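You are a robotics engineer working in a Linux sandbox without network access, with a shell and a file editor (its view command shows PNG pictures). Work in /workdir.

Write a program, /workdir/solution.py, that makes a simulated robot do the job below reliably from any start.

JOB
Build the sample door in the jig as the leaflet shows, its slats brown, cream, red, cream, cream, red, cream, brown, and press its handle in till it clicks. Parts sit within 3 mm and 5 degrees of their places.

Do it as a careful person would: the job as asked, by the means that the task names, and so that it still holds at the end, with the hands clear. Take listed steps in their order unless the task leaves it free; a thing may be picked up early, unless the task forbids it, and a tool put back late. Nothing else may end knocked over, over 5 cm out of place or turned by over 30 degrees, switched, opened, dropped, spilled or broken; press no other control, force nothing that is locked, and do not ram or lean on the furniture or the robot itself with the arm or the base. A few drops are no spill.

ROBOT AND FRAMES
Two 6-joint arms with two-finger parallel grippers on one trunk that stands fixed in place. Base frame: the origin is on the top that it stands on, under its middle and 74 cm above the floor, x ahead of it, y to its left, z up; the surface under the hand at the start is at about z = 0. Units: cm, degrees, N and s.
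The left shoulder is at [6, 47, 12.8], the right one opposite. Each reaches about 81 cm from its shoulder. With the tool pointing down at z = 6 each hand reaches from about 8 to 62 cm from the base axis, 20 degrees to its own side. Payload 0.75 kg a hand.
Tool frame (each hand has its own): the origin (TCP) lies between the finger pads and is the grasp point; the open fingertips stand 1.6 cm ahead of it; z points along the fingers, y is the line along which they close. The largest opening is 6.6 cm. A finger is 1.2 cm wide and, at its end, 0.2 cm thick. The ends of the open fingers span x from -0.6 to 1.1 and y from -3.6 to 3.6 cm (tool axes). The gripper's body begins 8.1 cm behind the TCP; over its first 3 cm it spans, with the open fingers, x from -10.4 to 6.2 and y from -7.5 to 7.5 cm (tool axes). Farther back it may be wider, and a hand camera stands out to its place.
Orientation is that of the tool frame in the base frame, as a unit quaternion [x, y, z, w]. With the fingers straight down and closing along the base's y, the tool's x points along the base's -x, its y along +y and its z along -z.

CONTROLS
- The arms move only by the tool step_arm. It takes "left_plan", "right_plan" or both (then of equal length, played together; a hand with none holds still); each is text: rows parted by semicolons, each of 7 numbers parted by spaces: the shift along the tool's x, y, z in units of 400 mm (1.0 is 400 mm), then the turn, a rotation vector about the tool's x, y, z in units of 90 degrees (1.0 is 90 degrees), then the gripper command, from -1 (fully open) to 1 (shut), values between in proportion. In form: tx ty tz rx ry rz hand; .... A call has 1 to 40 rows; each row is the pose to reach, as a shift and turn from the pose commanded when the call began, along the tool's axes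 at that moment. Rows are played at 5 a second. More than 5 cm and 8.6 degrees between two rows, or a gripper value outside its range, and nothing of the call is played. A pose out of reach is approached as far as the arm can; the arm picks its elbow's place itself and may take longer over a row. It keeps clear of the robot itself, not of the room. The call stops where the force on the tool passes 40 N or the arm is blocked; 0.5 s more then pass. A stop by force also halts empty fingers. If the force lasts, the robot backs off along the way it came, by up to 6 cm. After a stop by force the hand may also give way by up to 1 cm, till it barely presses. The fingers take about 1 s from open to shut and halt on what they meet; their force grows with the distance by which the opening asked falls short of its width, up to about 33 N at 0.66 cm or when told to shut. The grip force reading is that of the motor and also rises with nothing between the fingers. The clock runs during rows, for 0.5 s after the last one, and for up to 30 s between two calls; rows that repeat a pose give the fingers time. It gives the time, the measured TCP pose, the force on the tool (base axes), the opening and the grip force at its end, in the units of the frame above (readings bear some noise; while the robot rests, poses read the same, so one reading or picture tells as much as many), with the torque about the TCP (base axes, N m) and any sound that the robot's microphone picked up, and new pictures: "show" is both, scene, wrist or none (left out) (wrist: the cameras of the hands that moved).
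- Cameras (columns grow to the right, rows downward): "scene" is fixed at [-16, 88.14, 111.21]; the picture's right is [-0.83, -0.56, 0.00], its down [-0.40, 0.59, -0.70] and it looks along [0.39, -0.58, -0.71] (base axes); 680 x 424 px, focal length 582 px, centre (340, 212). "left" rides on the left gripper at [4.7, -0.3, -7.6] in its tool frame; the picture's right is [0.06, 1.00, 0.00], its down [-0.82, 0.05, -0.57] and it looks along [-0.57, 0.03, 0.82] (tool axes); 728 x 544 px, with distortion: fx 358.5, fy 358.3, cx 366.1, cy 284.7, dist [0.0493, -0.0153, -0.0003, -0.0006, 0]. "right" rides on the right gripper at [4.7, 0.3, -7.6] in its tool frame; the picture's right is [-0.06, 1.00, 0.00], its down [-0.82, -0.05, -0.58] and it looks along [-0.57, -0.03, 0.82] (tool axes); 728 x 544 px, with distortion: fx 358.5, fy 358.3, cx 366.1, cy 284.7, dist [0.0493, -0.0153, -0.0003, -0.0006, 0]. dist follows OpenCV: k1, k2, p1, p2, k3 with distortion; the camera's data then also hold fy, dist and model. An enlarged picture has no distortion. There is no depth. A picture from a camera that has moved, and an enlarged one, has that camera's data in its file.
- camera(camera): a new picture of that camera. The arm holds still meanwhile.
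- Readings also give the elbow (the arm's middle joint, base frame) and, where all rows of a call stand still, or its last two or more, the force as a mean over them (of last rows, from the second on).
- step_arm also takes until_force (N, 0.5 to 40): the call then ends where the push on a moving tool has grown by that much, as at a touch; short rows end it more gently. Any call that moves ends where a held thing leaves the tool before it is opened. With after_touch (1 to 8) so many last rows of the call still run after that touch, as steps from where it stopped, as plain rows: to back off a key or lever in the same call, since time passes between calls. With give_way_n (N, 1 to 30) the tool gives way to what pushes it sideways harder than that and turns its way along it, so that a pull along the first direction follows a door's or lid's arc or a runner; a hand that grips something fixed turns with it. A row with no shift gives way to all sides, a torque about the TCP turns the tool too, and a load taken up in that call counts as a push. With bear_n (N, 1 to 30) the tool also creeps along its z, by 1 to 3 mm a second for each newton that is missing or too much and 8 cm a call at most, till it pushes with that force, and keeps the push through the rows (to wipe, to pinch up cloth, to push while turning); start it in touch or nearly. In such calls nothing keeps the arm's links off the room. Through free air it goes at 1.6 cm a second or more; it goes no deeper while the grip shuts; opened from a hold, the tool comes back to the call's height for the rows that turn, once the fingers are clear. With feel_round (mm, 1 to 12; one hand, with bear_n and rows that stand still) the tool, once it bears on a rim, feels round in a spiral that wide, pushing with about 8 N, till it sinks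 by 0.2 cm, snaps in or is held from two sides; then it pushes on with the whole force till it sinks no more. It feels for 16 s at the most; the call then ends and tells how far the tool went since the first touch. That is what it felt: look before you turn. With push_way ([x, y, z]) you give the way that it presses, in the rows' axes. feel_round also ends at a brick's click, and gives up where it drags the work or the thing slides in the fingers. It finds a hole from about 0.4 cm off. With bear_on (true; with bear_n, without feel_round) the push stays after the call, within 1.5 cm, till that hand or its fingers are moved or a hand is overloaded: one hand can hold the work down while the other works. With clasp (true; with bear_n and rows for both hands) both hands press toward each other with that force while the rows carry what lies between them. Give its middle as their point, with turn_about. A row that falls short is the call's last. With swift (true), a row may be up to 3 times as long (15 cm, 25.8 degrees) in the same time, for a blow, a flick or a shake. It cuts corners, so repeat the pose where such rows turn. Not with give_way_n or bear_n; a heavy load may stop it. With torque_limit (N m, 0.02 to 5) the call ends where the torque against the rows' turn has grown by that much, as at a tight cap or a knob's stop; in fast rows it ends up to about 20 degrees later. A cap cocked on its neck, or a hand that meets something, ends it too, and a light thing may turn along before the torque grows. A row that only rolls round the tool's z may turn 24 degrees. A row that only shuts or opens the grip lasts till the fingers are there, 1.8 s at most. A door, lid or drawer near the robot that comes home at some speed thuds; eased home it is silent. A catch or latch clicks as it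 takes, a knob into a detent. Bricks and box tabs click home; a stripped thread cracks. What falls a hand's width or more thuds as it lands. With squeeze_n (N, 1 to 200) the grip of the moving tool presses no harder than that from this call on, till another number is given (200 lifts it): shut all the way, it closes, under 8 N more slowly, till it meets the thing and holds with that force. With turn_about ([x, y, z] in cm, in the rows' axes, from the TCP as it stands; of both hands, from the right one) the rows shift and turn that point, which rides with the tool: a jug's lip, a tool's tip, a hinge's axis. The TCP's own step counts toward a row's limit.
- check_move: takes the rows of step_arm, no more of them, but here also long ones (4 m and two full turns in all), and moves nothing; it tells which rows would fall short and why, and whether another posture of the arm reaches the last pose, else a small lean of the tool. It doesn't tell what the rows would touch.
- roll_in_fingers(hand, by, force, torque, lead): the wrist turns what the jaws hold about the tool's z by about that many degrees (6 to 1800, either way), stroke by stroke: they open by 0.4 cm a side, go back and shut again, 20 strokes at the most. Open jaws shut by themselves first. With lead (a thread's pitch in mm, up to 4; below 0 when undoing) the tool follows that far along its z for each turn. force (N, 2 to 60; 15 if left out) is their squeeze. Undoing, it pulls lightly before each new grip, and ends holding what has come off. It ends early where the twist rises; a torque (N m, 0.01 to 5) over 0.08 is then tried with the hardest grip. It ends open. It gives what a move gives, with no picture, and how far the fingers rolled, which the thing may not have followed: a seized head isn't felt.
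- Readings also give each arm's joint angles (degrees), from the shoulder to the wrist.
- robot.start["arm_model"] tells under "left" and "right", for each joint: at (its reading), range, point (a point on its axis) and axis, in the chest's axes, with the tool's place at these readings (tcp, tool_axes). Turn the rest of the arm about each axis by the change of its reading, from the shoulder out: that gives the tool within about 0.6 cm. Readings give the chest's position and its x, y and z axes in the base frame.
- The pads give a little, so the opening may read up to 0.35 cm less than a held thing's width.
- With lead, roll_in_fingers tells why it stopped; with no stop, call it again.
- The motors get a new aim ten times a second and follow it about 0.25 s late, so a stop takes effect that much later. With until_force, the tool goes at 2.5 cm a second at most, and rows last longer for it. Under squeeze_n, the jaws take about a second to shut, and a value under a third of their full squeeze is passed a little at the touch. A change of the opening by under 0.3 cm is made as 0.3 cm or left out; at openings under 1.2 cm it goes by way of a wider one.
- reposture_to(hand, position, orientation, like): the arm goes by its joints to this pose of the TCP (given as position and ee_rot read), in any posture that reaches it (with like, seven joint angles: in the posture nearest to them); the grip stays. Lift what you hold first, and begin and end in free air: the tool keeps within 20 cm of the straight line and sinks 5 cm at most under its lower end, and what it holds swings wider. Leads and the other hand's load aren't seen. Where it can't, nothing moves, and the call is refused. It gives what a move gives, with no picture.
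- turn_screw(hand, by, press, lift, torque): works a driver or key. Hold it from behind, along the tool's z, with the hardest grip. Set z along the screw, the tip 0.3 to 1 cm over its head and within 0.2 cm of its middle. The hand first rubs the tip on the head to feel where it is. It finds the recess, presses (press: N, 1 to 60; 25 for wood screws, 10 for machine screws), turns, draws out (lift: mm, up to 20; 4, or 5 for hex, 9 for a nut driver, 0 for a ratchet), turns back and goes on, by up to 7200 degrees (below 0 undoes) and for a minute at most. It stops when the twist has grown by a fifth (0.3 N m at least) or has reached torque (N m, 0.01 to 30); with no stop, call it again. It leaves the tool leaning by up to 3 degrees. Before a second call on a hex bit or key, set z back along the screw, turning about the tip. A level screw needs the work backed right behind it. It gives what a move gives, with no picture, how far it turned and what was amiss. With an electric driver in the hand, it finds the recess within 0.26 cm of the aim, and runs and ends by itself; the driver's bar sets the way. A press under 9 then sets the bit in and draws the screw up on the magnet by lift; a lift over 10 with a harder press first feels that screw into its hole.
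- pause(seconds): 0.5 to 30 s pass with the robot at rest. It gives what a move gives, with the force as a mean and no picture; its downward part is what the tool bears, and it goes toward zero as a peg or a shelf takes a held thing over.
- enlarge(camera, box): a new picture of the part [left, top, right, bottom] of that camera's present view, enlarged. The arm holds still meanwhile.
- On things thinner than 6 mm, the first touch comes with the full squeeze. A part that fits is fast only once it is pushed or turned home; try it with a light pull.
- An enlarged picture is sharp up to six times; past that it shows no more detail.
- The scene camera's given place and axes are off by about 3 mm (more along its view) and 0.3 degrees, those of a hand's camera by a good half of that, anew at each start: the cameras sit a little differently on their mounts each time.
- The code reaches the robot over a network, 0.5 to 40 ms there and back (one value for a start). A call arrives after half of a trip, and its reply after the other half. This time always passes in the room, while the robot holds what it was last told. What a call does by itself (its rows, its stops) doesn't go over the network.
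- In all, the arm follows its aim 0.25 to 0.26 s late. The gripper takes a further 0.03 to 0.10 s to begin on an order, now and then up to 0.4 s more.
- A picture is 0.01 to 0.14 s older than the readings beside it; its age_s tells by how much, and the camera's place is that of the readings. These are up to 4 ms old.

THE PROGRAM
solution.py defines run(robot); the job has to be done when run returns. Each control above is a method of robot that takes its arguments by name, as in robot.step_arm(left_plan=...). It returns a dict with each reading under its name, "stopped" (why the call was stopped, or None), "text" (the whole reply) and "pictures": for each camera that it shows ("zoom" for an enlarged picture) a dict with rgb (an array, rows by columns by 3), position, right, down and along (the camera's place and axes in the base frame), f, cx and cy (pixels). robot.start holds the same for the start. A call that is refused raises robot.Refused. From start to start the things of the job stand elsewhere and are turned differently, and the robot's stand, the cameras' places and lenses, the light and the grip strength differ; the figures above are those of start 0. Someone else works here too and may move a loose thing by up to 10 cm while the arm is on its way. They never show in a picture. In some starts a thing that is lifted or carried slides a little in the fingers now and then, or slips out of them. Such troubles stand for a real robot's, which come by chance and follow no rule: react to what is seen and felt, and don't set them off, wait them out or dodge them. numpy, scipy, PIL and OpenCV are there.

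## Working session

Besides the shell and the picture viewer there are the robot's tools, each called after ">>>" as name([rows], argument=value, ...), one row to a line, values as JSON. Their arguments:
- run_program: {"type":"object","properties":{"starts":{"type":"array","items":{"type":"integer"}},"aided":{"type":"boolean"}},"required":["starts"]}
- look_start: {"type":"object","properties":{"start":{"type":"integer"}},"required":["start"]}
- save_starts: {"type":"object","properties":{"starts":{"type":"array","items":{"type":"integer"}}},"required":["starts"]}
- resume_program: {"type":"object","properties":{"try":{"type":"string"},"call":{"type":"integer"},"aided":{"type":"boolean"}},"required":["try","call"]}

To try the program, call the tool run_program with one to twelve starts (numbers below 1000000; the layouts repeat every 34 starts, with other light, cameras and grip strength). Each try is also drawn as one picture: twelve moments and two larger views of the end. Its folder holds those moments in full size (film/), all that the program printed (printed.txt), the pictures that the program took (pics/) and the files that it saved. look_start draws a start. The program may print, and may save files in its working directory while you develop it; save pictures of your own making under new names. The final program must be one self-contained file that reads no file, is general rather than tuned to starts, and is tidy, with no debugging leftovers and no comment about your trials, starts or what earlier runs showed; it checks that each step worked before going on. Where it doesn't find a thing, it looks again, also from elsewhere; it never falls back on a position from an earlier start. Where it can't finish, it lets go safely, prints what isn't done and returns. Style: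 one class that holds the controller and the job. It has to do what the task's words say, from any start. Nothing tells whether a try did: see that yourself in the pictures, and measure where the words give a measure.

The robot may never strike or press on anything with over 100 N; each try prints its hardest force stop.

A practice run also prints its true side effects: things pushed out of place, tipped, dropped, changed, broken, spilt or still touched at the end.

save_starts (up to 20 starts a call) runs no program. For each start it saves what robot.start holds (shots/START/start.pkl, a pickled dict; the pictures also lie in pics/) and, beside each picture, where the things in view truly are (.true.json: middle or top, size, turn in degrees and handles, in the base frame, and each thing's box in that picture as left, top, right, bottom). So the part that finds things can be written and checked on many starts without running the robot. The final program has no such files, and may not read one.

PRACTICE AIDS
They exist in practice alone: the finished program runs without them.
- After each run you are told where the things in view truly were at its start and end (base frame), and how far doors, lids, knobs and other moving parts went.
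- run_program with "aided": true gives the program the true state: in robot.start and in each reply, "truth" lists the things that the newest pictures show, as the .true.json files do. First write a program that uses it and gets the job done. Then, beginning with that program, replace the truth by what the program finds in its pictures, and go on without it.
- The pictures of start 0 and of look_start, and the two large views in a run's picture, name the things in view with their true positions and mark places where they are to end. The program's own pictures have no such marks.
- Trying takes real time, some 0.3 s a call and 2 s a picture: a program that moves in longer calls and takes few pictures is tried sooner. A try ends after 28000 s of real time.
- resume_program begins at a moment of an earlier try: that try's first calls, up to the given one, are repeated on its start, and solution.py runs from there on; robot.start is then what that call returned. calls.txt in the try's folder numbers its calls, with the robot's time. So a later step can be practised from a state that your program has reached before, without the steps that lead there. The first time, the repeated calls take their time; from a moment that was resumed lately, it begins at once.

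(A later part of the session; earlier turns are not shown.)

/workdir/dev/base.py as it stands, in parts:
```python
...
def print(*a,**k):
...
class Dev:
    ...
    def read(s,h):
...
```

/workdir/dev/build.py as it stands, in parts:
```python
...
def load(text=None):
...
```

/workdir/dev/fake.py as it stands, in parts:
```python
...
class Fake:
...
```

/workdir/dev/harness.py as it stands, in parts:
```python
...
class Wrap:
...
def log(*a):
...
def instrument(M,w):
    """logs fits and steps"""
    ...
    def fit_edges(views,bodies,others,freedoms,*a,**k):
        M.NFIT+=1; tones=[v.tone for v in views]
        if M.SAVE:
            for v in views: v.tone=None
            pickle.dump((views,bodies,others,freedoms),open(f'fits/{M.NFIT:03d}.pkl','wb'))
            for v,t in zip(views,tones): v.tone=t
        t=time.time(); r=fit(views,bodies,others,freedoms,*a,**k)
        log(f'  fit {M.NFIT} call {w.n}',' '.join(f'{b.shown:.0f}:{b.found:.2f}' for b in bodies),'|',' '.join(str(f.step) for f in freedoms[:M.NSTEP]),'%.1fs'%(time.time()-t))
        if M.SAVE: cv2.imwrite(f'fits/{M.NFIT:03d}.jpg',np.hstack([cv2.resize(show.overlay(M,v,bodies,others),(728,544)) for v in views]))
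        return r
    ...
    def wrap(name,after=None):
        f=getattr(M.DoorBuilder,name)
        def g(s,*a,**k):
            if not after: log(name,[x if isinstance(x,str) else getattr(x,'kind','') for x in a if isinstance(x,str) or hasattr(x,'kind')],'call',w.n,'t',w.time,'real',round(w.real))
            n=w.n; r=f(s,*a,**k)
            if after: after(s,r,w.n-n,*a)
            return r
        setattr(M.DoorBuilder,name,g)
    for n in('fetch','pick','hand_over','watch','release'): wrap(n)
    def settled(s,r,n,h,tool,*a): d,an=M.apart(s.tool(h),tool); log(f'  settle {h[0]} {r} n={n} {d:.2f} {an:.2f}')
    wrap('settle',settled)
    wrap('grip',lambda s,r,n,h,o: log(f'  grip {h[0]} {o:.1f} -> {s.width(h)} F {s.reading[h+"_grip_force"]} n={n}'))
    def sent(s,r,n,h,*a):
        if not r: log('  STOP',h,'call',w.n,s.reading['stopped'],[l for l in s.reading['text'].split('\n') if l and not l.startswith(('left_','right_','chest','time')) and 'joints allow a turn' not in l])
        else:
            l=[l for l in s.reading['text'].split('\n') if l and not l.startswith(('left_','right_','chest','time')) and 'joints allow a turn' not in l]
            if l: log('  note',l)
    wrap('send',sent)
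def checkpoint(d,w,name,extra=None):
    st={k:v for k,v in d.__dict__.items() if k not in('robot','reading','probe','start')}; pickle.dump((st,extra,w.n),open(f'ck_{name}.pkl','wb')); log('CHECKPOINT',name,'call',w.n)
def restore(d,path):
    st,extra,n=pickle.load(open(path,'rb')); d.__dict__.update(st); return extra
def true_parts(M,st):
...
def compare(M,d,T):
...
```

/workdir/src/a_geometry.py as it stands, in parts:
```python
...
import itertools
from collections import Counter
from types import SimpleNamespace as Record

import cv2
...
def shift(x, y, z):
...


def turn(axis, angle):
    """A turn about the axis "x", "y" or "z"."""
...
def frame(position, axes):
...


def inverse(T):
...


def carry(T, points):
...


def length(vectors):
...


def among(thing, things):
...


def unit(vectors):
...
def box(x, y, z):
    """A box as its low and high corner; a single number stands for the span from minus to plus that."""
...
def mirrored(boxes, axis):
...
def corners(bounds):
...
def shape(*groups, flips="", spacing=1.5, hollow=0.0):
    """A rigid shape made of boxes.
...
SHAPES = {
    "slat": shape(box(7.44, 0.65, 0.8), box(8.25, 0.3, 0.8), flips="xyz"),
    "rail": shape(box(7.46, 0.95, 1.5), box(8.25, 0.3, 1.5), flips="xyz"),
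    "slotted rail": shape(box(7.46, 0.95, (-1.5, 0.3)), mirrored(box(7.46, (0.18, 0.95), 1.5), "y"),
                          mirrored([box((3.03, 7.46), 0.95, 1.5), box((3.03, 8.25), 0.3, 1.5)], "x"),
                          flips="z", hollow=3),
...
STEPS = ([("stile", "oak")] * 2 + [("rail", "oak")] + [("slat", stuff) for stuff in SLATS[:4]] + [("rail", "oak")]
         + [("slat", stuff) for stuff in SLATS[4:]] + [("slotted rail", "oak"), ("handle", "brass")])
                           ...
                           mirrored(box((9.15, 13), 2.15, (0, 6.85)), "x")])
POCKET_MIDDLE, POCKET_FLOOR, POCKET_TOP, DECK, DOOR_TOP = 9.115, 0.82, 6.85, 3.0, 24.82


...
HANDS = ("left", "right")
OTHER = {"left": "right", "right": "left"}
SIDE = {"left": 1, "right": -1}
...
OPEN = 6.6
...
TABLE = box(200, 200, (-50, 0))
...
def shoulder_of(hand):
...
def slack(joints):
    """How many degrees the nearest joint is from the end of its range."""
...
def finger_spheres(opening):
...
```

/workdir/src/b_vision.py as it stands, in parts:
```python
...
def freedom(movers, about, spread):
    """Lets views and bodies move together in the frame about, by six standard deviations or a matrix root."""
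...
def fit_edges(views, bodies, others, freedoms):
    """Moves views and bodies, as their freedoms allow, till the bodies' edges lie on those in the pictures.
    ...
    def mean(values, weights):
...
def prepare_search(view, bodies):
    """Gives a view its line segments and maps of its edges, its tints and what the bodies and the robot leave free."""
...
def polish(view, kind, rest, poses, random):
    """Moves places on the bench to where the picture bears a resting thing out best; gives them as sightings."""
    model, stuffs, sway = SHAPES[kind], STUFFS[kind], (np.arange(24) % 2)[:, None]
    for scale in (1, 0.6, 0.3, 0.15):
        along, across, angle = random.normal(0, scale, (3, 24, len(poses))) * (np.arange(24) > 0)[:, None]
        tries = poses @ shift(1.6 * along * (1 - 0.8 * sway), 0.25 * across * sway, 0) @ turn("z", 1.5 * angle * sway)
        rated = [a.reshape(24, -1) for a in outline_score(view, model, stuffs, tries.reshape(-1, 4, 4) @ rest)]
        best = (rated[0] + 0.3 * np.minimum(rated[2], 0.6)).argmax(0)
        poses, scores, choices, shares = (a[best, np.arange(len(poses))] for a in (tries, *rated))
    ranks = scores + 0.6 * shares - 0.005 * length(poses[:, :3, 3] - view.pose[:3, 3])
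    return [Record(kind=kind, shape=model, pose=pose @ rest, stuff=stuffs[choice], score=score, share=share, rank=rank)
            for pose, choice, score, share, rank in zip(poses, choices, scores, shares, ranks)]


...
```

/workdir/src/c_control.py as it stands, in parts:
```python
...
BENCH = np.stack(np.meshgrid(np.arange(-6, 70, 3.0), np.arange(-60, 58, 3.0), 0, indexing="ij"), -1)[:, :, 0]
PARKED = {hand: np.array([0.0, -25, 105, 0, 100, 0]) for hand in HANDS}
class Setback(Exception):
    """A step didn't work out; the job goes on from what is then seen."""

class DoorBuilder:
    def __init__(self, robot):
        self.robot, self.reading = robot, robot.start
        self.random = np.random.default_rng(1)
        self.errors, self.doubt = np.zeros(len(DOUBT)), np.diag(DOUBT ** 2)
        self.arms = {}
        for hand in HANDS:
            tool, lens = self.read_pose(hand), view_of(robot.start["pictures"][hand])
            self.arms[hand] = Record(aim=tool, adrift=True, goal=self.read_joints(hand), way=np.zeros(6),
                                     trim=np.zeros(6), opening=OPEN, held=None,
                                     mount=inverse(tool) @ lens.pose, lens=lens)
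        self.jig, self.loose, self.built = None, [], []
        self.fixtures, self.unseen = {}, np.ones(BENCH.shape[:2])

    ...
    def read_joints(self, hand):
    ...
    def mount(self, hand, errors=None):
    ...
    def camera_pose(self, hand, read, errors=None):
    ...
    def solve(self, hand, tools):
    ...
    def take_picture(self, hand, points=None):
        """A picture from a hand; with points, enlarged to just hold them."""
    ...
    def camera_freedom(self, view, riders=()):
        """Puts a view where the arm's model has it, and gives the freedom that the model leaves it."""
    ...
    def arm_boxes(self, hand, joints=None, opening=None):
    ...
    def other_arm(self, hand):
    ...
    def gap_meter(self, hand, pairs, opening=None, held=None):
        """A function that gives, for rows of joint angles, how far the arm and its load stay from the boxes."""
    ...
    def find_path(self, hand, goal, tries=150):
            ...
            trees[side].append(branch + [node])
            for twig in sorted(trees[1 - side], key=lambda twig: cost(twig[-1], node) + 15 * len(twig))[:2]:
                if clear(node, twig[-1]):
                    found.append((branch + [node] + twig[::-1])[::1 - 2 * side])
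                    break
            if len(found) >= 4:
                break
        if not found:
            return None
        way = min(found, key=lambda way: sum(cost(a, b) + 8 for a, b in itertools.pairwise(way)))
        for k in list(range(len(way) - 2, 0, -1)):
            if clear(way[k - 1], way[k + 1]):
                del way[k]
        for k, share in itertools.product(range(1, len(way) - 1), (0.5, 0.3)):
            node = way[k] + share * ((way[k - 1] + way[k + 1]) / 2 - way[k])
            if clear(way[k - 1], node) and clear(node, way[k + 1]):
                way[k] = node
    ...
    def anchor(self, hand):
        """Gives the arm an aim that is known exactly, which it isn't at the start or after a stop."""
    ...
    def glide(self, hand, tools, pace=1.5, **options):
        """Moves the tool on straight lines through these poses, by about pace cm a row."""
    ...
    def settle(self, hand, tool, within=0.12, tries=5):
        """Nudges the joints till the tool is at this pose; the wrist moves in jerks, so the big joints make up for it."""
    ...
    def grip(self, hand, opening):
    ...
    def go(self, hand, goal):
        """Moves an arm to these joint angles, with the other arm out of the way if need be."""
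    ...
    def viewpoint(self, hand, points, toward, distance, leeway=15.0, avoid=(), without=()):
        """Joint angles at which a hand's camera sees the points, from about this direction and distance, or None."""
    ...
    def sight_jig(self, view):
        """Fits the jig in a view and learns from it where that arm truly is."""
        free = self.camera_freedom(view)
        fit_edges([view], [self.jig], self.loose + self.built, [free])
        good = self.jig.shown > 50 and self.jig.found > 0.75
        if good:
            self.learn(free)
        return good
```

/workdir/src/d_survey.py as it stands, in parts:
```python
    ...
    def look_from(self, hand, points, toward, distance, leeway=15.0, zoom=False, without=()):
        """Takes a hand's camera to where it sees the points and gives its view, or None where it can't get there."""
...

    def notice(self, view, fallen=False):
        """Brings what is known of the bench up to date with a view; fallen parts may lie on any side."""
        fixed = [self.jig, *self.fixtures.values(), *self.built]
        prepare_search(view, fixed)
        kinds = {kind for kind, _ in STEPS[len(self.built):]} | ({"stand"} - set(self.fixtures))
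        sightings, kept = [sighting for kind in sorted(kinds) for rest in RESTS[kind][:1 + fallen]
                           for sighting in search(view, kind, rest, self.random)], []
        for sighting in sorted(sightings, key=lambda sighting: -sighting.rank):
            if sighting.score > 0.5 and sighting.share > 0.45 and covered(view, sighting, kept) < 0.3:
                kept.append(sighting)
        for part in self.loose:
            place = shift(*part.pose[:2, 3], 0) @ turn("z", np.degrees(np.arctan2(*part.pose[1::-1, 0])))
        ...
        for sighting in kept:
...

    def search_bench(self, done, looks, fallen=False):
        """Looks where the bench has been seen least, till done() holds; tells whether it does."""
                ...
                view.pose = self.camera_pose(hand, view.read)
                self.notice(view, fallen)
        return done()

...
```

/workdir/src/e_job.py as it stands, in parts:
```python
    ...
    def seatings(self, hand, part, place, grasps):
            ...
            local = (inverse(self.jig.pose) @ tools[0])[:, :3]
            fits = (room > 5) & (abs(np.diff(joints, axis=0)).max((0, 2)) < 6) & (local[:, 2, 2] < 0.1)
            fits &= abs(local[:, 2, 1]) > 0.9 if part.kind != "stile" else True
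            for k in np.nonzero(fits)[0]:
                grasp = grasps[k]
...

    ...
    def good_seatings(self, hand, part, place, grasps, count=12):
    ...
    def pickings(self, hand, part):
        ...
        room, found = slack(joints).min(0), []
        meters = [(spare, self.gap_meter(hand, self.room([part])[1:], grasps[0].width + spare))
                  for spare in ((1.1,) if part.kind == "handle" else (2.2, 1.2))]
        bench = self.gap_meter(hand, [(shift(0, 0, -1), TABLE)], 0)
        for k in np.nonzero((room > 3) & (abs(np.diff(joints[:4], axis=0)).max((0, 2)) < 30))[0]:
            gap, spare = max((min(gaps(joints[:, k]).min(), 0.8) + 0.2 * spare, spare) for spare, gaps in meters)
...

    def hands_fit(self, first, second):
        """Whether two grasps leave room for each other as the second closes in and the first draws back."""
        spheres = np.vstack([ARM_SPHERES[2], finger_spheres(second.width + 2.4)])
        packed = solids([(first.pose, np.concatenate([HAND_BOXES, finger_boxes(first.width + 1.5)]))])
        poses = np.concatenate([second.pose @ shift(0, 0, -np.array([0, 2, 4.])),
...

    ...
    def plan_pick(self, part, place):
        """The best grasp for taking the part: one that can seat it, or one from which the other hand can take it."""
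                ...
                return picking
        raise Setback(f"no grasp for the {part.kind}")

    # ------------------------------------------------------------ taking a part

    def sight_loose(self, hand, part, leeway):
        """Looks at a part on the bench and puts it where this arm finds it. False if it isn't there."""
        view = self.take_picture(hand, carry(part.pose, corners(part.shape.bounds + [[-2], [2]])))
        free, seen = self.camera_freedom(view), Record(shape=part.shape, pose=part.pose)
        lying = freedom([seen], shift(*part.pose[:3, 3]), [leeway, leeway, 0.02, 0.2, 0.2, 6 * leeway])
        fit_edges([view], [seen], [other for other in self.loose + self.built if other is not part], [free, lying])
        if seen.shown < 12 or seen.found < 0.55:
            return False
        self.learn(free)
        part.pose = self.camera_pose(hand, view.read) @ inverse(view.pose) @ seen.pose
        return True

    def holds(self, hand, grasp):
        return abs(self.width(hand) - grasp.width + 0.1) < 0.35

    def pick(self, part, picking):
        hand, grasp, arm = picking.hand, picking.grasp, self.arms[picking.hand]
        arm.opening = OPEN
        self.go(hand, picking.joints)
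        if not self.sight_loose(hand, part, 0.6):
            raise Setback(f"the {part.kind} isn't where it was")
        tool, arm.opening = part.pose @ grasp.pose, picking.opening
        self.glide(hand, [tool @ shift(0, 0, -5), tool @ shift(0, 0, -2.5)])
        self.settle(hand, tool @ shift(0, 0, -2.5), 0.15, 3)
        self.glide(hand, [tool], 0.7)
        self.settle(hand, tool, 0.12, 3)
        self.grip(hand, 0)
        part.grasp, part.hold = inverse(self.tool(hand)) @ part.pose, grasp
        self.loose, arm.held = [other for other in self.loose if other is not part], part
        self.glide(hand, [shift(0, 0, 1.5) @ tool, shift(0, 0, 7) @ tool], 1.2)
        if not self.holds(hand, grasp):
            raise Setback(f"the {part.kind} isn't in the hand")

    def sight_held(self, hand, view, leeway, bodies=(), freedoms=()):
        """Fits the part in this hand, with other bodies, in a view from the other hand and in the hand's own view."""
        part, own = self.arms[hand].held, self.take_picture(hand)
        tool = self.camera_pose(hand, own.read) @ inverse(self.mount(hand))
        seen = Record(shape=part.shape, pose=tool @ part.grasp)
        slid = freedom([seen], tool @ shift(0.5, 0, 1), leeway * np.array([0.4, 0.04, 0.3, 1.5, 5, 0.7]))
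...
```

```bash
cd /workdir/dev; python - <<'E'
s=open('../src/e_job.py').read()
a=s.index("    # ------------------------------------------------------------ taking a part")
open('../src/e_grasp.py','w').write(s[:a].rstrip('\n')+'\n')
import os; os.remove('../src/e_job.py')
open('../src/f_take.py','w').write('''
    # ------------------------------------------------------------ taking a part

    def holder(self):
        return next((hand for hand in HANDS if self.arms[hand].held), None)

    def holds(self, hand, grasp):
        return abs(self.width(hand) - grasp.width + 0.1) < 0.35

    def forget(self, part, spot, spread):
        """Gives a part up as lost, to be looked for around this spot first."""
        self.loose = [other for other in self.loose if other is not part]
        self.unseen = 0.04 + np.exp(-0.5 * (length(BENCH[..., :2] - spot[:2]) / spread) ** 2)
        self.disturbed = True

    def sight_loose(self, hand, part, leeway):
        """Looks at a part on the bench and puts it where this arm finds it. False if it isn't there."""
        view = self.take_picture(hand, carry(part.pose, corners(part.shape.bounds + [[-2], [2]])))
        others, fits = [other for other in self.things() if other is not part], []
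        for tilt in (0.2, 4.0):
            free, seen = self.camera_freedom(view), Record(shape=part.shape, pose=part.pose)
            lying = freedom([seen], shift(*part.pose[:3, 3]), [leeway, leeway, 0.1 * tilt, tilt, tilt, 6 * leeway])
            fit_edges([view], [seen], others, [free, lying])
            pose = self.camera_pose(hand, view.read) @ inverse(view.pose) @ seen.pose
            fits.append((seen.found * (seen.shown >= 12) - 0.03 * tilt, tilt, pose))
            if fits[-1][0] > 0.85:
                break
        found, _, pose = max(fits)
        if found > 0.55:
            part.pose = pose
        return found > 0.55

    def pick(self, part, picking):
        hand, grasp, arm = picking.hand, picking.grasp, self.arms[picking.hand]
        arm.opening, planned = OPEN, part.pose
        self.go(hand, picking.joints)
        for back, leeway in ((2.5, 0.6), (0, 0.15)):
            if not self.sight_loose(hand, part, leeway):
                self.forget(part, part.pose[:3, 3], 9)
                raise Setback(f"the {part.kind} isn't where it was")
            if self.gap_meter(hand, self.room([part])[1:], picking.opening)(self.solve(hand, part.pose @ grasp.pose)) < 0.02:
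                raise Setback(f"the fingers have no room at the {part.kind}")
            tool, arm.opening = part.pose @ grasp.pose, picking.opening
            aim = tool @ shift(0, 0, -back)
            if not (self.glide(hand, [aim @ shift(0, 0, -2), aim], 1.5 if back else 0.7) and self.settle(hand, aim, 0.13, 3)):
                raise Setback(f"the {hand} hand doesn't get to the {part.kind}")
        self.grip(hand, 0)
        if not self.holds(hand, grasp):
            self.grip(hand, picking.opening)
            self.forget(part, part.pose[:3, 3], 9)
            raise Setback(f"the {hand} hand has missed the {part.kind}")
        part.grasp, part.hold = inverse(self.tool(hand)) @ part.pose, grasp
        self.loose, arm.held = [other for other in self.loose if other is not part], part
        self.glide(hand, [shift(0, 0, 1.5) @ tool, shift(0, 0, 7) @ tool], 1.2)
        self.check_hold(hand)

    def check_hold(self, hand):
        part = self.arms[hand].held
        if self.width(hand) < part.hold.width - 0.45:
            raise Setback(f"the {part.kind} has slipped out of the {hand} hand")

    def take(self, kind, stuff, place):
        """Finds a part of this kind and stuff on the bench and picks it up."""
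        def matches():
            return sorted((part for part in self.loose if (part.kind, part.stuff) == (kind, stuff)), key=lambda p: -p.rank)

        if not self.search_bench(matches, 16):
            raise Setback(f"no {stuff} {kind} is to be seen")
        for part in matches():
            if not part.inspected and (kind == "stile" or part.rank < 1.1):
                self.inspect(part)
                return
            picking = self.plan_pick(part, place)
            if picking:
                self.pick(part, picking)
                return
        for part in matches():
            part.inspected, part.rank = False, 0.8
        raise Setback(f"there is no grasp for the {stuff} {kind}")

    def sight_held(self, hand, view, leeway, bodies=(), freedoms=()):
        """Fits the part in this hand, with other bodies, in a view from the other hand and in the hand's own view.

        It gives the part's pose, with those of the other bodies, and notes how the part lies in the hand.
        """
        self.check_hold(hand)
        part, own = self.arms[hand].held, self.take_picture(hand)
        tool = self.camera_pose(hand, own.read) @ inverse(self.mount(hand))
        others = [other for other in self.things() if not among(other, bodies)]
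        starts, fits = [body.pose for body in bodies], []
        for scale in (leeway, 3 * leeway + 1):
            seen = Record(shape=part.shape, pose=tool @ part.grasp)
            for body, pose in zip(bodies, starts):
                body.pose = pose
            slid = freedom([seen], tool @ shift(0.5, 0, 1), scale * np.array([0.4, 0.04, 0.3, 1.5, 5, 0.7]))
            fit_edges([view, own], [seen, *bodies], others,
                      [slid, self.camera_freedom(own, [seen]), self.camera_freedom(view), *freedoms])
            fits.append((seen.found * (seen.shown >= 12) - 0.02 * scale, scale, seen.pose, view.pose,
                         [body.pose for body in bodies]))
            if fits[-1][0] > 0.75:
                break
        found, _, pose, view.pose, poses = max(fits)
        for body, fitted, start in zip(bodies, poses, starts):
            body.pose = fitted if found > 0.5 else start
        if found <= 0.5:
            raise Setback(f"the {part.kind} isn't made out in the {hand} hand")
        part.grasp = inverse(tool) @ pose
        return pose

    def hand_over(self, giver, grasp, meeting):
        taker, part = OTHER[giver], self.arms[giver].held
        self.go(giver, meeting.give)
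        self.check_hold(giver)
        self.arms[taker].opening = OPEN
        self.go(taker, meeting.take)
        for back, leeway in ((3.0, 1.0), (0, 0.4)):
            view = self.take_picture(taker)
            pose = self.sight_held(giver, view, leeway)
            pose = self.camera_pose(taker, view.read) @ inverse(view.pose) @ pose
            if self.hands_fit(self.true_grasp(part), grasp) < 0.25:
                raise Setback(f"the {part.kind} has slid too far to be handed over like this")
            aim, self.arms[taker].opening = pose @ grasp.pose @ shift(0, 0, -back), grasp.width + grasp.spare
            if not (self.glide(taker, [aim @ shift(0, 0, -1.5), aim], 1.2) and (back or self.settle(taker, aim, 0.1))):
                raise Setback(f"the {taker} hand doesn't get to the {part.kind}")
        self.grip(taker, 0)
        if not self.holds(taker, grasp):
            self.grip(taker, grasp.width + grasp.spare)
            raise Setback(f"the {taker} hand has missed the {part.kind}")
        self.grip(giver, part.hold.width + 0.6 * part.hold.spare)
        part.grasp, part.hold = inverse(self.tool(taker)) @ pose, grasp
        self.arms[giver].held, self.arms[taker].held = None, part
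        self.glide(giver, [self.tool(giver) @ shift(0, 0, -7)])
        self.arms[giver].opening = OPEN

    def true_grasp(self, part):
        return Record(**{**vars(part.hold), "pose": inverse(part.grasp)})

    def put_down(self, hand):
        """Lays the held part on a free spot of the bench, well within both arms' reach."""
        arm, count = self.arms[hand], 3000
        part = arm.held
        height = part.shape.half[2 - part.hold.side % 2]
        x, y, heading = self.random.uniform((10, -45, 0), (50, 45, 360), (count, 3)).T
        poses = shift(x, y, height + 0.1) @ turn("z", heading) @ turn("x", -90 * part.hold.side)
        joints = self.solve(hand, shift(0, 0, np.array([0, 7]))[:, None] @ poses @ inverse(part.grasp))
        chosen = np.nonzero(slack(joints).min(0) > 6)[0][:600]
        gaps = self.gap_meter(hand, self.room()[1:], part.hold.width + 2, part)(joints[0, chosen])
        merit = np.minimum(gaps, 3) - abs(y[chosen]) / 30 - abs(x[chosen] - 24) / 30
        if not len(chosen) or gaps[merit.argmax()] < 0.5:
            raise Setback(f"there is no free spot for the {part.kind}")
        best = chosen[merit.argmax()]
        self.go(hand, joints[1, best])
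        self.glide(hand, [poses[best] @ inverse(part.grasp)], 0.8)
        self.grip(hand, part.hold.width + 0.7 * part.hold.spare)
        part.pose, part.rank, part.inspected, arm.held = shift(0, 0, -0.1) @ poses[best], 1.0, False, None
        self.loose.append(part)
        self.disturbed = True
        self.glide(hand, [self.tool(hand) @ shift(0, 0, -7)])
''')
open('../src/g_seat.py','w').write('''
    # ------------------------------------------------------------ seating a part

    def place_for(self, step):
        kind = STEPS[step][0]
        if kind == "stile":
            return self.jig.pose @ turn("z", 180 * step) @ shift(POCKET_MIDDLE, 0, POCKET_FLOOR + 12) @ turn("y", -90)
        below = DECK + sum(2 * SHAPES[kind].half[2] for kind, _ in STEPS[2:step])
        return self.jig.pose @ shift(0, 0, below + (HANDLE_RISE if kind == "handle" else SHAPES[kind].half[2]))

    def door_axes(self, position):
        return frame(position, self.jig.pose[:3, :3].T)

    def door_play(self):
        """Puts the stiles and the upper bars in their places for a fit; gives them, the jig and the play they have."""
        parts, freedoms = self.built[:2] + self.built[2:][-2:], []
        for part in parts:
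            part.pose = part.place
            if part.kind == "stile":
                about, play = (*part.place[:2, 3], POCKET_FLOOR), [0.03, 0.04, 0.05, 0.4, 0.4, 1]
            else:
                about, play = part.place[:3, 3], [0.04, 0.12, 0.03, 1, 0.1, 0.5]
            freedoms.append(freedom([part], self.door_axes(about), play))
        return [self.jig, *parts], freedoms

    def mouth(self, part, place):
        """The frame in the middle of the opening that takes a part, as it was last seen."""
        if part.kind == "stile":
            return frame((*place[:2, 3], POCKET_TOP), [-place[:3, 2], np.cross(place[:3, 2], [0, 0, 1]), [0, 0, 1]])
        if part.kind == "handle":
            middle, along = carry(self.built[-1].pose, [(0, 0, 1.5)])[0], self.built[-1].pose[:3, 0]
        else:
            ends = [carry(stile.pose, [(12 * np.sign(stile.pose[2, 0]), 0, 1.2)])[0] for stile in self.built[:2]]
            middle, along = np.mean(ends, 0), ends[0] - ends[1]
        along = unit(along * (1, 1, 0)) * np.sign(along @ self.jig.pose[:3, 0])
        return frame(middle, [along, np.cross([0, 0, 1], along), [0, 0, 1]])

    def watch(self, part, seating, points):
        """Brings the held part over its place, and the other hand to where its camera sees these points."""
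        hand, watcher = seating.hand, OTHER[seating.hand]
        side = np.array([0, SIDE[watcher], 0])
        toward, distance = 0.7 * side + (0, 0, 0.75), 26
        if part.kind == "stile":
            toward, distance = 0.5 * seating.place[:3, 2] + 0.5 * side + (0, 0, 0.8), 24
        elif part.kind == "handle":
            toward, distance = 0.7 * side + (-0.35, 0, 0.6), 20
        avoid = [pair for joints in seating.joints[[0, len(seating.joints) // 2, -1]]
                 for pair in self.arm_boxes(hand, joints, seating.grasp.width)]
        joints = self.viewpoint(watcher, points, toward, distance, avoid=avoid, without=self.built + [self.jig])
        if joints is None:
            raise Setback(f"there is no view of the {part.kind}'s place")
        self.arms[watcher].opening = OPEN
        self.go(watcher, joints)
        self.go(hand, self.solve(hand, seating.route[0] @ inverse(part.grasp)))
        if abs(self.joints(watcher) - joints).max() > 4:
            self.go(watcher, joints)

    def sight_at_door(self, hand, points, leeway):
        view = self.take_picture(OTHER[hand], points)
        return self.sight_held(hand, view, leeway, *self.door_play())

    def carry_through(self, hand, poses, pace=0.25):
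        """Takes the held part through these poses; False if the arm was stopped."""
        return self.glide(hand, np.array(poses) @ inverse(self.arms[hand].held.grasp), pace)

    def thread(self, part, seating):
        """Works the held part into its opening and sees that it is in.

        The fits are closer than the arms can aim. So the part comes in tilted, one corner first: that corner slides
        over the rim till it drops in and is caught by the far wall, which then guides the rest.
        """
        hand, way = seating.hand, ENTRIES.get(part.kind, ENTRIES["rail"])
        mouth = self.mouth(part, seating.place)
        upright = frame((0, 0, 0), (inverse(mouth) @ seating.place)[:3, :3].round().T)
        foot = shift(0, 0, abs(upright[2, :3]) @ -part.shape.bounds[0]) @ upright
        points = carry(mouth, way.sights)
        self.watch(part, seating, points)
        window = carry(mouth, corners(way.window))

        def poses(keys):
            along, across, up, pitch, roll = np.array(keys, float).T
            return (self.mouth(part, seating.place) @ shift(along, across, up) @ shift(*way.corner, 0) @ turn("y", pitch)
                    @ turn("x", -roll) @ shift(*-np.array(way.corner), 0) @ foot)

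        for attempt in range(4):
            self.sight_at_door(hand, window, 1.0)
            hover = poses([way.keys[0]])[0]
            self.carry_through(hand, [shift(0, 0, 0.8) @ hover, hover], 0.7)
            self.settle(hand, hover @ inverse(part.grasp))
            self.sight_at_door(hand, window, 0.3)
            self.carry_through(hand, poses(np.array(way.keys[1:]) * (1, 1 + 0.25 * attempt, 1, 1, 1)))
            pose = inverse(self.mouth(part, seating.place)) @ self.sight_at_door(hand, window, 0.6)
            ends = carry(pose @ inverse(foot), [(way.corner[0], 0, 0), (-way.corner[0], 0, 0)])
            if ends[:, 2].max() < -way.depth and abs(ends[:, 1]).max() < 0.3:
                return
            self.glide(hand, [shift(0, 0, 1.6 - way.keys[-1][2]) @ self.tool(hand)], 0.5)
        raise Setback(f"the {part.kind} doesn't go in")

    def seat(self, part, seating):
        """Threads the held part in, lets it down and lets go of it."""
        hand, arm = seating.hand, self.arms[seating.hand]
        self.thread(part, seating)
        if part.kind == "stile":
            foot = shift(*seating.place[:2, 3], POCKET_FLOOR) @ self.mouth(part, seating.place) @ shift(0, 0, 0)
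            foot[:3, 3] = *seating.place[:2, 3], POCKET_FLOOR
            self.carry_through(hand, [foot @ shift(out, 0, up) @ turn("y", -lean) @ inverse(foot) @ seating.place
                                      for out, up, lean in ((0.25, 3.2, 3), (0.25, 1.2, 3), (0.05, 0.6, 1), (0, 0, 0))], 0.4)
        elif part.kind != "handle":
            self.carry_through(hand, seating.route[-1:], 0.8)
        self.grip(hand, part.hold.width + (1.6 if part.kind == "stile" else 0.6))
        part.pose = part.place = seating.place
        arm.held = None
        self.built.append(part)
        tool = self.tool(hand)
        self.glide(hand, [tool @ shift(0, 0, -3)], 0.7)
        arm.opening = OPEN if part.kind != "handle" else arm.opening
        self.glide(hand, [tool @ shift(0, 0, -8)])

    def sight_built(self, view, rises):
        """Finds the newest part of the door in a view; gives how far its two ends stand over their places, or None."""
        part, fits = self.built.pop(), []
        for rise in rises:
            bodies, freedoms = self.door_play()
            seen = Record(shape=part.shape, pose=shift(0, 0, rise) @ part.place)
            play = [0.06, 0.15, 0.5, 0.5, 0.5, 1] if part.kind == "stile" else [0.05, 0.13, 0.5, 1.5, 2, 0.6]
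            free = freedom([seen], self.door_axes(seen.pose[:3, 3]), play)
            others = [other for other in self.things() if not among(other, bodies)]
            fit_edges([view], [seen, *bodies], others, [free, self.camera_freedom(view), *freedoms])
            ends = carry(seen.pose, part.shape.bounds * (1, 0, 0)) - carry(part.place, part.shape.bounds * (1, 0, 0))
            if seen.shown >= 10 and seen.found > 0.6 and ends[:, 2].min() > -0.4:
                fits.append((seen.found - 0.1 * (rise > 0), rise, seen.pose, ends[:, 2]))
        self.door_play()
        self.built.append(part)
        if not fits:
            return None
        _, _, part.pose, heights = max(fits)
        return heights

    def press(self, part, point, travel):
        """Presses down on a point of a built part with shut fingers, till it clicks or has gone this far."""
        across, along, twist = np.array(list(itertools.product(range(-60, 61, 15), range(-60, 61, 10), range(0, 360, 90)))).T
        tools = (self.door_axes(point) @ turn("x", across) @ turn("y", along) @ turn("x", 180) @ turn("z", twist)
                 @ shift(-0.6, 0, -1.6))
        heights, options = shift(0, 0, np.array([3.5, 1, -travel, -travel - 2.5]))[:, None], []
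        for hand in HANDS:
            joints = self.solve(hand, heights @ tools)
            room = slack(joints).min(0)
            cost = abs(across) / 12 + abs(along) / 25 + 40 / np.maximum(room, 1) + (twist % 180 == 0)
            chosen = np.nonzero((room > 6) & (abs(np.diff(joints, axis=0)).max((0, 2)) < 15))[0]
            gaps = self.gap_meter(hand, self.room([part]), 0)
            options += itertools.islice(((cost[k], hand, k, joints[0, k]) for k in chosen[np.argsort(cost[chosen])]
                                         if gaps(joints[:3, k]).min() > 0.5), 1)
        if not options:
            raise Setback(f"no hand gets at the {part.kind} to press it")
        _, hand, k, joints = min(options)
        self.arms[hand].opening = 0
        self.go(hand, joints)
        self.grip(hand, 0)
        self.glide(hand, [shift(0, 0, 0.8) @ tools[k]], 0.8)
        self.settle(hand, shift(0, 0, 0.8) @ tools[k])
        resting, clicked = self.reading[hand + "_force"][2], False
        for down in np.arange(0, travel + 4.5, 0.35):
            went = self.glide(hand, [shift(0, 0, -down) @ tools[k]], 0.2)
            clicked = "click" in self.reading["text"]
            push, sunk = abs(self.reading[hand + "_force"][2] - resting), tools[k, 2, 3] - self.tool(hand)[2, 3]
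            self.trace("press", down, push, sunk, self.reading[hand + "_force"], clicked)
            if clicked or not went or push > (34 if part.kind == "handle" else 12):
                break
        self.glide(hand, [shift(0, 0, 3.5) @ tools[k]], 0.8)
        return clicked

    def confirm(self, hand):
        """Sees that the newest part sits in its place, and presses it down where it stands high."""
        part = self.built[-1]
        view, clicked = self.take_picture(hand), part.kind != "handle"
        heights = self.sight_built(view, [0])
        for attempt in range(6):
            if heights is not None and heights.max() < 0.22 and clicked:
                part.pose = part.place
                return
            if heights is not None and (attempt or not clicked):
                top = part.pose[:3, 3] + (0, 0, abs(part.place[2, :3]) @ part.shape.half)
                if part.kind not in ("stile", "handle"):
                    top += part.pose[:3, 0] * np.clip(10 * (heights[1] - heights[0]), -4, 4)
                clicked |= self.press(part, top, heights.max()) or attempt >= 2
            points = carry(part.pose, corners(part.shape.bounds + [[-1], [1]]))
            view = self.look_from(hand, points, (-1, 0.5 * SIDE[hand], 0.6), 26, without=self.built + [self.jig])
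            rises = np.arange(0, 1 if part.kind == "handle" else DOOR_TOP + 2.5 - part.place[2, 3], 1.2)
            heights = view and self.sight_built(view, rises)
            hand = hand if heights is not None else OTHER[hand]
            if heights is None and attempt >= 2:
                self.forget(self.built.pop(), part.place[:3, 3], 14)
                raise Setback(f"the {part.kind} isn't in the door")
        raise Stuck(f"the {part.kind} doesn't go home")

    # ------------------------------------------------------------ the job

    def advance(self):
        """Does the next thing that the next part needs: picking it up, handing it over or seating it."""
        step, hand = len(self.built), self.holder()
        place = self.place_for(step)
        if hand is None:
            self.take(*STEPS[step], place)
            return
        part = self.arms[hand].held
        seatings = self.good_seatings(hand, part, place, [self.true_grasp(part)])
        if seatings:
            self.seat(part, seatings[0])
            self.confirm(hand)
            return
        onward = self.good_seatings(OTHER[hand], part, place, self.grasps(part), 40)
        plan = self.plan_handover(hand, part, self.true_grasp(part), onward)
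        if plan:
            self.hand_over(hand, *plan)
        else:
            self.put_down(hand)

    def withdraw(self, hand):
        """Backs a hand out of a tight spot by the straight line that leaves it the most room."""
        arm, tool = self.arms[hand], self.tool(hand)
        gaps = self.gap_meter(hand, self.room() + self.other_arm(hand), held=arm.held)
        if gaps(self.joints(hand))[0] > 2:
            return
        up, back, options = np.array([0, 0, 1.0]), -tool[:3, 2], []
        for way in [up] if arm.held else [back, unit(back + up)]:
            for far in (2, 4, 6):
                joints = self.solve(hand, shift(*np.outer(way, np.linspace(0.5, far, 8))) @ tool)
                if slack(joints).min() > 0:
                    options.append((np.minimum(gaps(joints), 2.5).sum() + (way is back), shift(*way * far) @ tool))
        if options:
            if arm.adrift:
                self.anchor(hand)
            self.glide(hand, [max(options, key=lambda option: option[0])[1]], 0.8)

    def recover(self):
        """After a setback: notes a part that has left the hand, and gets both hands into free air."""
        hand = self.holder()
        if hand:
            self.grip(hand, 0)
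            part = self.arms[hand].held
            if self.width(hand) < part.hold.width - 0.45:
                self.arms[hand].held = None
                self.forget(part, self.tool(hand)[:3, 3], 14)
        for hand in sorted(HANDS, key=lambda hand: self.arms[hand].held is not None):
            self.withdraw(hand)

    def finish(self):
        """Lays down what is still held and takes both hands away from the door."""
        for hand in HANDS:
            with suppress(Setback):
                self.withdraw(hand)
                if self.arms[hand].held:
                    self.put_down(hand)
            with suppress(Setback):
                self.go(hand, PARKED[hand])

    def build(self):
        setbacks = Counter()
        try:
            self.survey()
            while len(self.built) < len(STEPS):
                try:
                    self.advance()
                except Setback as trouble:
                    print(f"Part {len(self.built) + 1}: {trouble}.")
                    setbacks[len(self.built)] += 1
                    if setbacks[len(self.built)] > 8:
                        raise
                    with suppress(Setback):
                        self.recover()
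            print("The door is built and its handle has clicked in.")
        except (Setback, Stuck) as trouble:
            left = ", ".join(f"{stuff} {kind}" for kind, stuff in STEPS[len(self.built):])
            print(f"Not done: {trouble}. Still to be built in: {left or 'nothing'}.")
        self.finish()

    def trace(self, *args):
        pass


def run(robot):
    DoorBuilder(robot).build()
''')
s=open('../src/a_geometry.py').read()
s=s.replace("from collections import Counter\n","from collections import Counter\nfrom contextlib import suppress\n")
s=s.replace('''POCKET_MIDDLE, POCKET_FLOOR, POCKET_TOP, DECK, DOOR_TOP = 9.115, 0.82, 6.85, 3.0, 24.82
''','''POCKET_MIDDLE, POCKET_FLOOR, POCKET_TOP, DECK, DOOR_TOP, HANDLE_RISE = 9.115, 0.82, 6.85, 3.0, 24.82, 1.15
# How a part enters its opening, in the opening's frame: the corner of its foot that goes first, that corner's key
# poses (along, across, up, pitch, roll), the depth that shows it is in, what a camera must see and what it enlarges.
ENTRIES = {
    "stile": Record(corner=(1.6, 0.95), depth=0.8, sights=corners(box((-2.4, 4.1), 2.5, (-4, 7))),
                    window=box((-2.4, 4.1), 2.5, (-4, 7)),
                    keys=[(-0.45, -0.25, 0.6, 0, 9), (-0.45, -0.25, -0.13, 0, 9), (-0.45, 0.25, -0.18, 0, 9),
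                          (-0.45, 0.25, -0.7, 0, 7), (-0.45, 0.1, -1.3, -1, 3), (-0.45, 0, -1.9, -2, 0)]),
    "rail": Record(corner=(8, 0.3), depth=0.5, sights=np.vstack([corners(b) for b in mirrored(box((7, 11), 1.2, 1.5), "x")]),
                   window=box(11, 1.5, (-2, 4)),
                   keys=[(-0.3, -0.25, 0.5, 2.5, 8), (-0.3, -0.25, -0.15, 2.5, 8), (-0.3, 0.45, -0.45, 2.7, 8),
                         (0.2, 0, -0.5, 2.9, 8), (0.2, -0.25, -0.5, 2.7, 8), (0.2, -0.25, -0.5, 1.25, 8),
                         (0.2, 0.45, -0.6, 0.35, 7), (0, 0, -1.2, 0, 0)]),
    "handle": Record(corner=(3, 0.15), depth=0.25, sights=corners(box(4.5, 1, (0, 3))), window=box(7, 1.5, (-2, 5)),
                     keys=[(-0.5, -0.25, 0.5, 7, 12), (-0.5, -0.25, -0.15, 7, 12), (-0.5, 0.4, -0.35, 7, 12),
                           (-0.5, 0.1, -0.45, 7, 0), (0.35, 0, -0.45, 7, 0), (0.35, 0, -0.55, 0, 0), (0.1, 0, -0.75, 0, 0)]),
}
''')
open('../src/a_geometry.py','w').write(s)
s=open('../src/c_control.py').read()
s=s.replace('''class DoorBuilder:''','''class Stuck(Exception):
    """The job can't go on."""


class DoorBuilder:''')
s=s.replace("self.fixtures, self.unseen = {}, np.ones(BENCH.shape[:2])","self.fixtures, self.unseen, self.disturbed = {}, np.ones(BENCH.shape[:2]), False")
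s=s.replace("fit_edges([view], [self.jig], self.loose + self.built, [free])","fit_edges([view], [self.jig], self.things()[1:], [free])")
open('../src/c_control.py','w').write(s)
s=open('../src/b_vision.py').read()
s=s.replace("score=score, share=share, rank=rank)","score=score, share=share, rank=rank,\n                   inspected=False)")
open('../src/b_vision.py','w').write(s)
s=open('../src/d_survey.py').read()
s=s.replace("def notice(self, view, fallen=False):","def notice(self, view):").replace("a view; fallen parts may lie on any side.","a view; once parts have been disturbed, they may lie on any side.").replace("[:1 + fallen]","[:1 + self.disturbed]").replace("looks, fallen=False","looks").replace("self.notice(view, fallen)","self.notice(view)").replace("fixed = [self.jig, *self.fixtures.values(), *self.built]\n        prepare_search(view, fixed)","prepare_search(view, [thing for thing in self.things() if not among(thing, self.loose)])")
open('../src/d_survey.py','w').write(s)
E
python edit.py <<'E'
@@ arm_boxes
    def things(self):
        return [self.jig, *self.fixtures.values(), *self.built, *self.loose]
@@ search_bench
    def inspect(self, part):
        """Looks at a part from its side, which also shows whether a groove lies there."""
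        spot, points = part.pose[:3, 3], carry(part.pose, corners(part.shape.bounds))
        part.inspected, hand = True, HANDS[int(spot[1] < 0)]
        side = unit(np.cross(part.pose[:3, 0], [0, 0, 1]))
        side *= np.sign(side @ (shoulder_of(hand)[:3, 3] - spot))
        for hand, sign in itertools.product((hand, OTHER[hand]), (1, -1)):
            view = self.look_from(hand, points, sign * side + (0, 0, 1.1), 28, 10, without=[part])
            if view is None:
                continue
            known, part.rank = list(self.loose), 0.76
            self.notice(view)
            fresh = [other for other in self.loose if not among(other, known) and length(other.pose[:3, 3] - spot) < 9]
            slant = abs(unit(view.pose[:3, 3] - spot) @ side)
            for other in fresh:
                other.inspected = other.share > 0.7 and (other.kind != "stile" or slant > 0.35)
            if not among(part, self.loose):
                break
        if not any(length(other.pose[:3, 3] - spot) < 9 and other.kind == part.kind for other in self.loose):
            self.forget(part, spot, 9)
@@ x
    def grasps(self, part):
        """The ways to hold a part, as tool poses in its frame: from which side, at which spot and with what lean."""
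        grasps, handle = [], part.kind == "handle"
        half, middle = (np.array([4.2, 0.6, 0.6]), shift(0, 0, 1.45)) if handle else (part.shape.half, np.eye(4))
        for side in range(4):
            spots = {"stile": range(-8, 9, 2), "handle": [(-3, 0, 3), (-1, 0, 1), (), (-1, 0, 1)][side]}.get(
                part.kind, (-5, -4, -3, -1, 0, 1, 3, 4, 5))
            width, depth = 2 * half[1 + side % 2], min(half[2 - side % 2] - 0.22, 0.75)
            for spot, lean, flip in itertools.product(spots, (-45, -35, -25, -12, 0, 12, 25, 35, 45), (0, 180)):
                pose = (middle @ turn("x", 90 * side) @ shift(spot, 0, 0.5 * abs(np.sin(np.radians(lean))) - depth)
                        @ turn("y", lean) @ turn("x", 180) @ turn("z", flip) @ shift(-0.6, 0, -1.6))
                grasps.append(Record(pose=pose, side=side, spot=spot, lean=lean, width=width,
                                     spare=1.1 if handle and side % 2 else 2.3))
        return grasps

    def seat_route(self, part, place):
        """Poses that the part passes on its way down to where it is let go, from where it hovers."""
        rise = {"stile": 7.5, "handle": 3.0}.get(part.kind, DOOR_TOP + 2 + part.shape.half[2] - place[2, 3])
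        rest = 0 if part.kind in ("stile", "handle") else 1.2
        return shift(0, 0, np.linspace(rise, rest, 2 + int((rise - rest) / 0.7))) @ place

    def rows_clear(self, part, seating):
        """Checks a seating against the room; the lowest bars are let go where the hand would come too near the bench."""
        gaps = [self.gap_meter(seating.hand, self.room([part] + near), seating.grasp.width)(seating.joints)
                for near in ([], self.built)]
        count = np.argmin(np.r_[(gaps[0] > 0.2) & (gaps[1] > 0.7), False])
        if count == 0:
            return False
        height = seating.route[count - 1, 2, 3]
        fall = height - seating.route[-1, 2, 3]
        seating.route, seating.joints, seating.cost = seating.route[:count], seating.joints[:count], seating.cost + fall / 1.5
        return fall < 0.1 or (part.kind != "stile" and height < 13)

    def plan_handover(self, giver, part, first, seatings):
        """The other hand's grasp and the meeting for the best of its seatings that can be reached, or None."""
        for seating in seatings:
            if self.hands_fit(first, seating.grasp) > 0.7:
                meeting = self.meeting(giver, part, first, seating.grasp, seating.joints[0])
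                if meeting:
                    return seating.grasp, meeting
        return None
E
python - <<'E'
s=open('../src/e_grasp.py').read()
s=s.replace('''            fits &= abs(local[:, 2, 1]) > 0.9 if part.kind != "stile" else True
''','''            if part.kind not in ("stile", "handle"):
                fits &= abs(local[:, 2, 1]) > 0.9
''').replace("(local[:, 2, 2] < 0.1)","(local[:, 2, 2] < 0.25)")
s=s.replace('''        raise Setback(f"no grasp for the {part.kind}")''','''        return None''')
s=s.replace('''        meters = [(spare, self.gap_meter(hand, self.room([part])[1:], grasps[0].width + spare))
                  for spare in ((1.1,) if part.kind == "handle" else (2.2, 1.2))]
        bench = self.gap_meter(hand, [(shift(0, 0, -1), TABLE)], 0)
''','''        meters = [(spare, self.gap_meter(hand, self.room([part])[1:], grasps[0].width + spare))
                  for spare in (grasps[0].spare, 1.1)]
''')
s=s.replace("finger_spheres(second.width + 2.4)","finger_spheres(second.width + second.spare)").replace("second.width + 2.4","second.width + second.spare").replace("first.width + 1.5","first.width + 0.6 * first.spare")
open('../src/e_grasp.py','w').write(s)
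s=open('../src/g_seat.py').read()
s=s.replace('''            foot = shift(*seating.place[:2, 3], POCKET_FLOOR) @ self.mouth(part, seating.place) @ shift(0, 0, 0)
            foot[:3, 3] = *seating.place[:2, 3], POCKET_FLOOR
''','''            foot = self.mouth(part, seating.place) @ shift(0, 0, POCKET_FLOOR - POCKET_TOP)
''')
open('../src/g_seat.py','w').write(s)
s=open('harness.py').read()
s=s.replace("for n in('fetch','pick','hand_over','watch','release'): wrap(n)","for n in('inspect','pick','hand_over','watch','confirm','press','put_down','recover','finish'): wrap(n)\n    M.DoorBuilder.trace=lambda s,*a: log('  trace',*[np.round(x,2) if isinstance(x,(float,list,np.ndarray)) else x for x in a])\n    M.print=lambda *a: (log('PRINT',*a),builtins.print(*a))\n    wrap('sight_built',lambda s,r,n,*a: log('  heights',r))\n    adv=M.DoorBuilder.advance\n    def advance(s): checkpoint(s,w,str(w.n),quiet=True); log('STEP',len(s.built),s.holder(),'call',w.n,'t',w.time); adv(s)\n    M.DoorBuilder.advance=advance")
s=s.replace("def checkpoint(d,w,name,extra=None):","def checkpoint(d,w,name,extra=None,quiet=False):").replace("open(f'ck_{name}.pkl','wb')); log('CHECKPOINT',name,'call',w.n)","open(f'ck_{name}.pkl','wb'))\n    if not quiet: log('CHECKPOINT',name,'call',w.n)")
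s=s.replace("log('  STOP',h,'call',w.n,","log('  STOP',h,'call',w.n,s.read_joints(h).round(),s.tool(h)[:3,3].round(),")
s+='''def main(M,robot,resume=None,save=True):
    w=Wrap(robot); instrument(M,w); M.SAVE=save; st=int(os.getcwd().split('start')[-1].split('_')[0])
    try:
        if resume:
            ck=pickle.load(open(f'/workdir/runs/{resume[0]}/ck_{resume[1]}.pkl','rb')); d=M.DoorBuilder.__new__(M.DoorBuilder); d.__dict__.update(ck[0]); d.robot=w; d.reading=robot.start; w.n=ck[2]; d.survey=lambda:None
            for t in d.things()+[a.held for a in d.arms.values() if a.held]: t.shape=M.SHAPES[t.kind]
        else:
            d=M.DoorBuilder(w); sv=d.survey
            def survey(): sv(); log('SURVEY',w.time,d.jig.pose[:2,3],compare(M,d,true_parts(M,st)),list(d.fixtures))
            d.survey=survey
        d.build()
    except Exception: log(traceback.format_exc())
    log('end',w.time,round(w.real)); pickle.dump(w.calls,open('calls.pkl','wb'))
'''
s=s.replace("('robot','reading','probe','start')","('robot','reading','probe','start','survey')")
s=s.replace("""            for v in views: v.tone=None
            pickle.dump((views,bodies,others,freedoms),open(f'fits/{M.NFIT:03d}.pkl','wb'))
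            for v,t in zip(views,tones): v.tone=t""","""            big=[{k:v.__dict__.pop(k) for k in('tone','tints','edges','free') if k in v.__dict__} for v in views]
            pickle.dump((views,bodies,others,freedoms),open(f'fits/{M.NFIT:03d}.pkl','wb'))
            for v,t in zip(views,big): v.__dict__.update(t)""")
open('harness.py','w').write(s)
E
cat > ../solution.py <<'E'
import sys; sys.path.insert(0,'/workdir/dev')
from harness import *
M=build.load()
def run(robot): main(M,robot)
E
cat > t_plan.py <<'E'
from harness import *
import fake,glob
M=fake.M; globals().update({k:v for k,v in M.__dict__.items() if k[0]!='_'})
verbose='-v' in sys.argv
for run in [a for a in sys.argv[1:] if a!='-v']:
    st=int(run.split('start')[-1]); d=DoorBuilder(fake.Fake(st%34)); arms=d.arms
    restore(d,(glob.glob(f'../runs/{run}/ck_survey.pkl') or sorted(glob.glob(f'../runs/{run}/ck_*.pkl'),key=lambda f:int(f.split('ck_')[1][:-4])))[0]); d.arms=arms
    d.loose=true_parts(M,st); out=[]; t=time.time()
    for p in d.loose: p.stuff={'walnut':'brown','maple':'cream','cherry':'red'}.get(p.wood,p.wood)
    for step,(kind,stuff) in enumerate(STEPS):
        place=d.place_for(step); C=[p for p in d.loose if (p.kind,p.stuff)==(kind,stuff)]; p=None
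        for part in C:
            p=d.plan_pick(part,place)
            if p: break
            out.append(f'[NO {kind} {part.pose[:2,3].round()} {np.degrees(np.arctan2(*part.pose[1::-1,0])):.0f}]')
        if p:
            g=p.grasp; s=d.good_seatings(p.hand,part,place,[g]); txt='d'
            if not s:
                r=d.plan_handover(p.hand,part,g,d.good_seatings(OTHER[p.hand],part,place,d.grasps(part),40)); txt='h' if r else '[NO HANDOVER]'
                s=d.good_seatings(OTHER[p.hand],part,place,[r[0]]) if r else None
            out.append(p.hand[0]+txt+(f'{s[0].grasp.side}' if s and kind=='handle' else '')+(f'({s[0].route[-1,2,3]-place[2,3]:.0f})' if s and s[0].route[-1,2,3]-place[2,3]>1.5 else ''))
            if verbose and s: s=s[0]; print(f'{kind:6.6} {p.hand[0]} s{g.spot:+.0f} l{g.lean:+.0f} c{p.cost:.1f} | {s.hand[0]} k{s.grasp.side} s{s.grasp.spot:+.0f} l{s.grasp.lean:+.0f} c{s.cost:.1f}')
        d.loose=[o for o in d.loose if o is not part]; part.pose=part.place=place; d.built.append(part)
    print(st,d.jig.pose[:2,3].round(),' '.join(out),'%.0fs'%(time.time()-t),flush=True)
E
python t_plan.py 015_start0 015_start23 & python t_plan.py 015_start5 015_start30; wait
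```

```text
0 [41. -5.] rd rd rh(6) lh(3) lh lh lh rh lh lh lh lh rh [NO handle [35. -1.] -88] 10s
5 [41.  0.] rd rd lh(5) lh(3) lh lh lh rh [NO slat [56.  7.] -170] lh lh [NO slat [56.  7.] -170] lh rh rd3 11s
23 [41. 10.] rh rd lh(5) lh(3) lh lh lh rh lh lh lh lh rh rd3 10s
30 [41. 10.] rh rd lh(5) lh(3) lh lh lh lh lh lh lh lh rh rd3 11s
```

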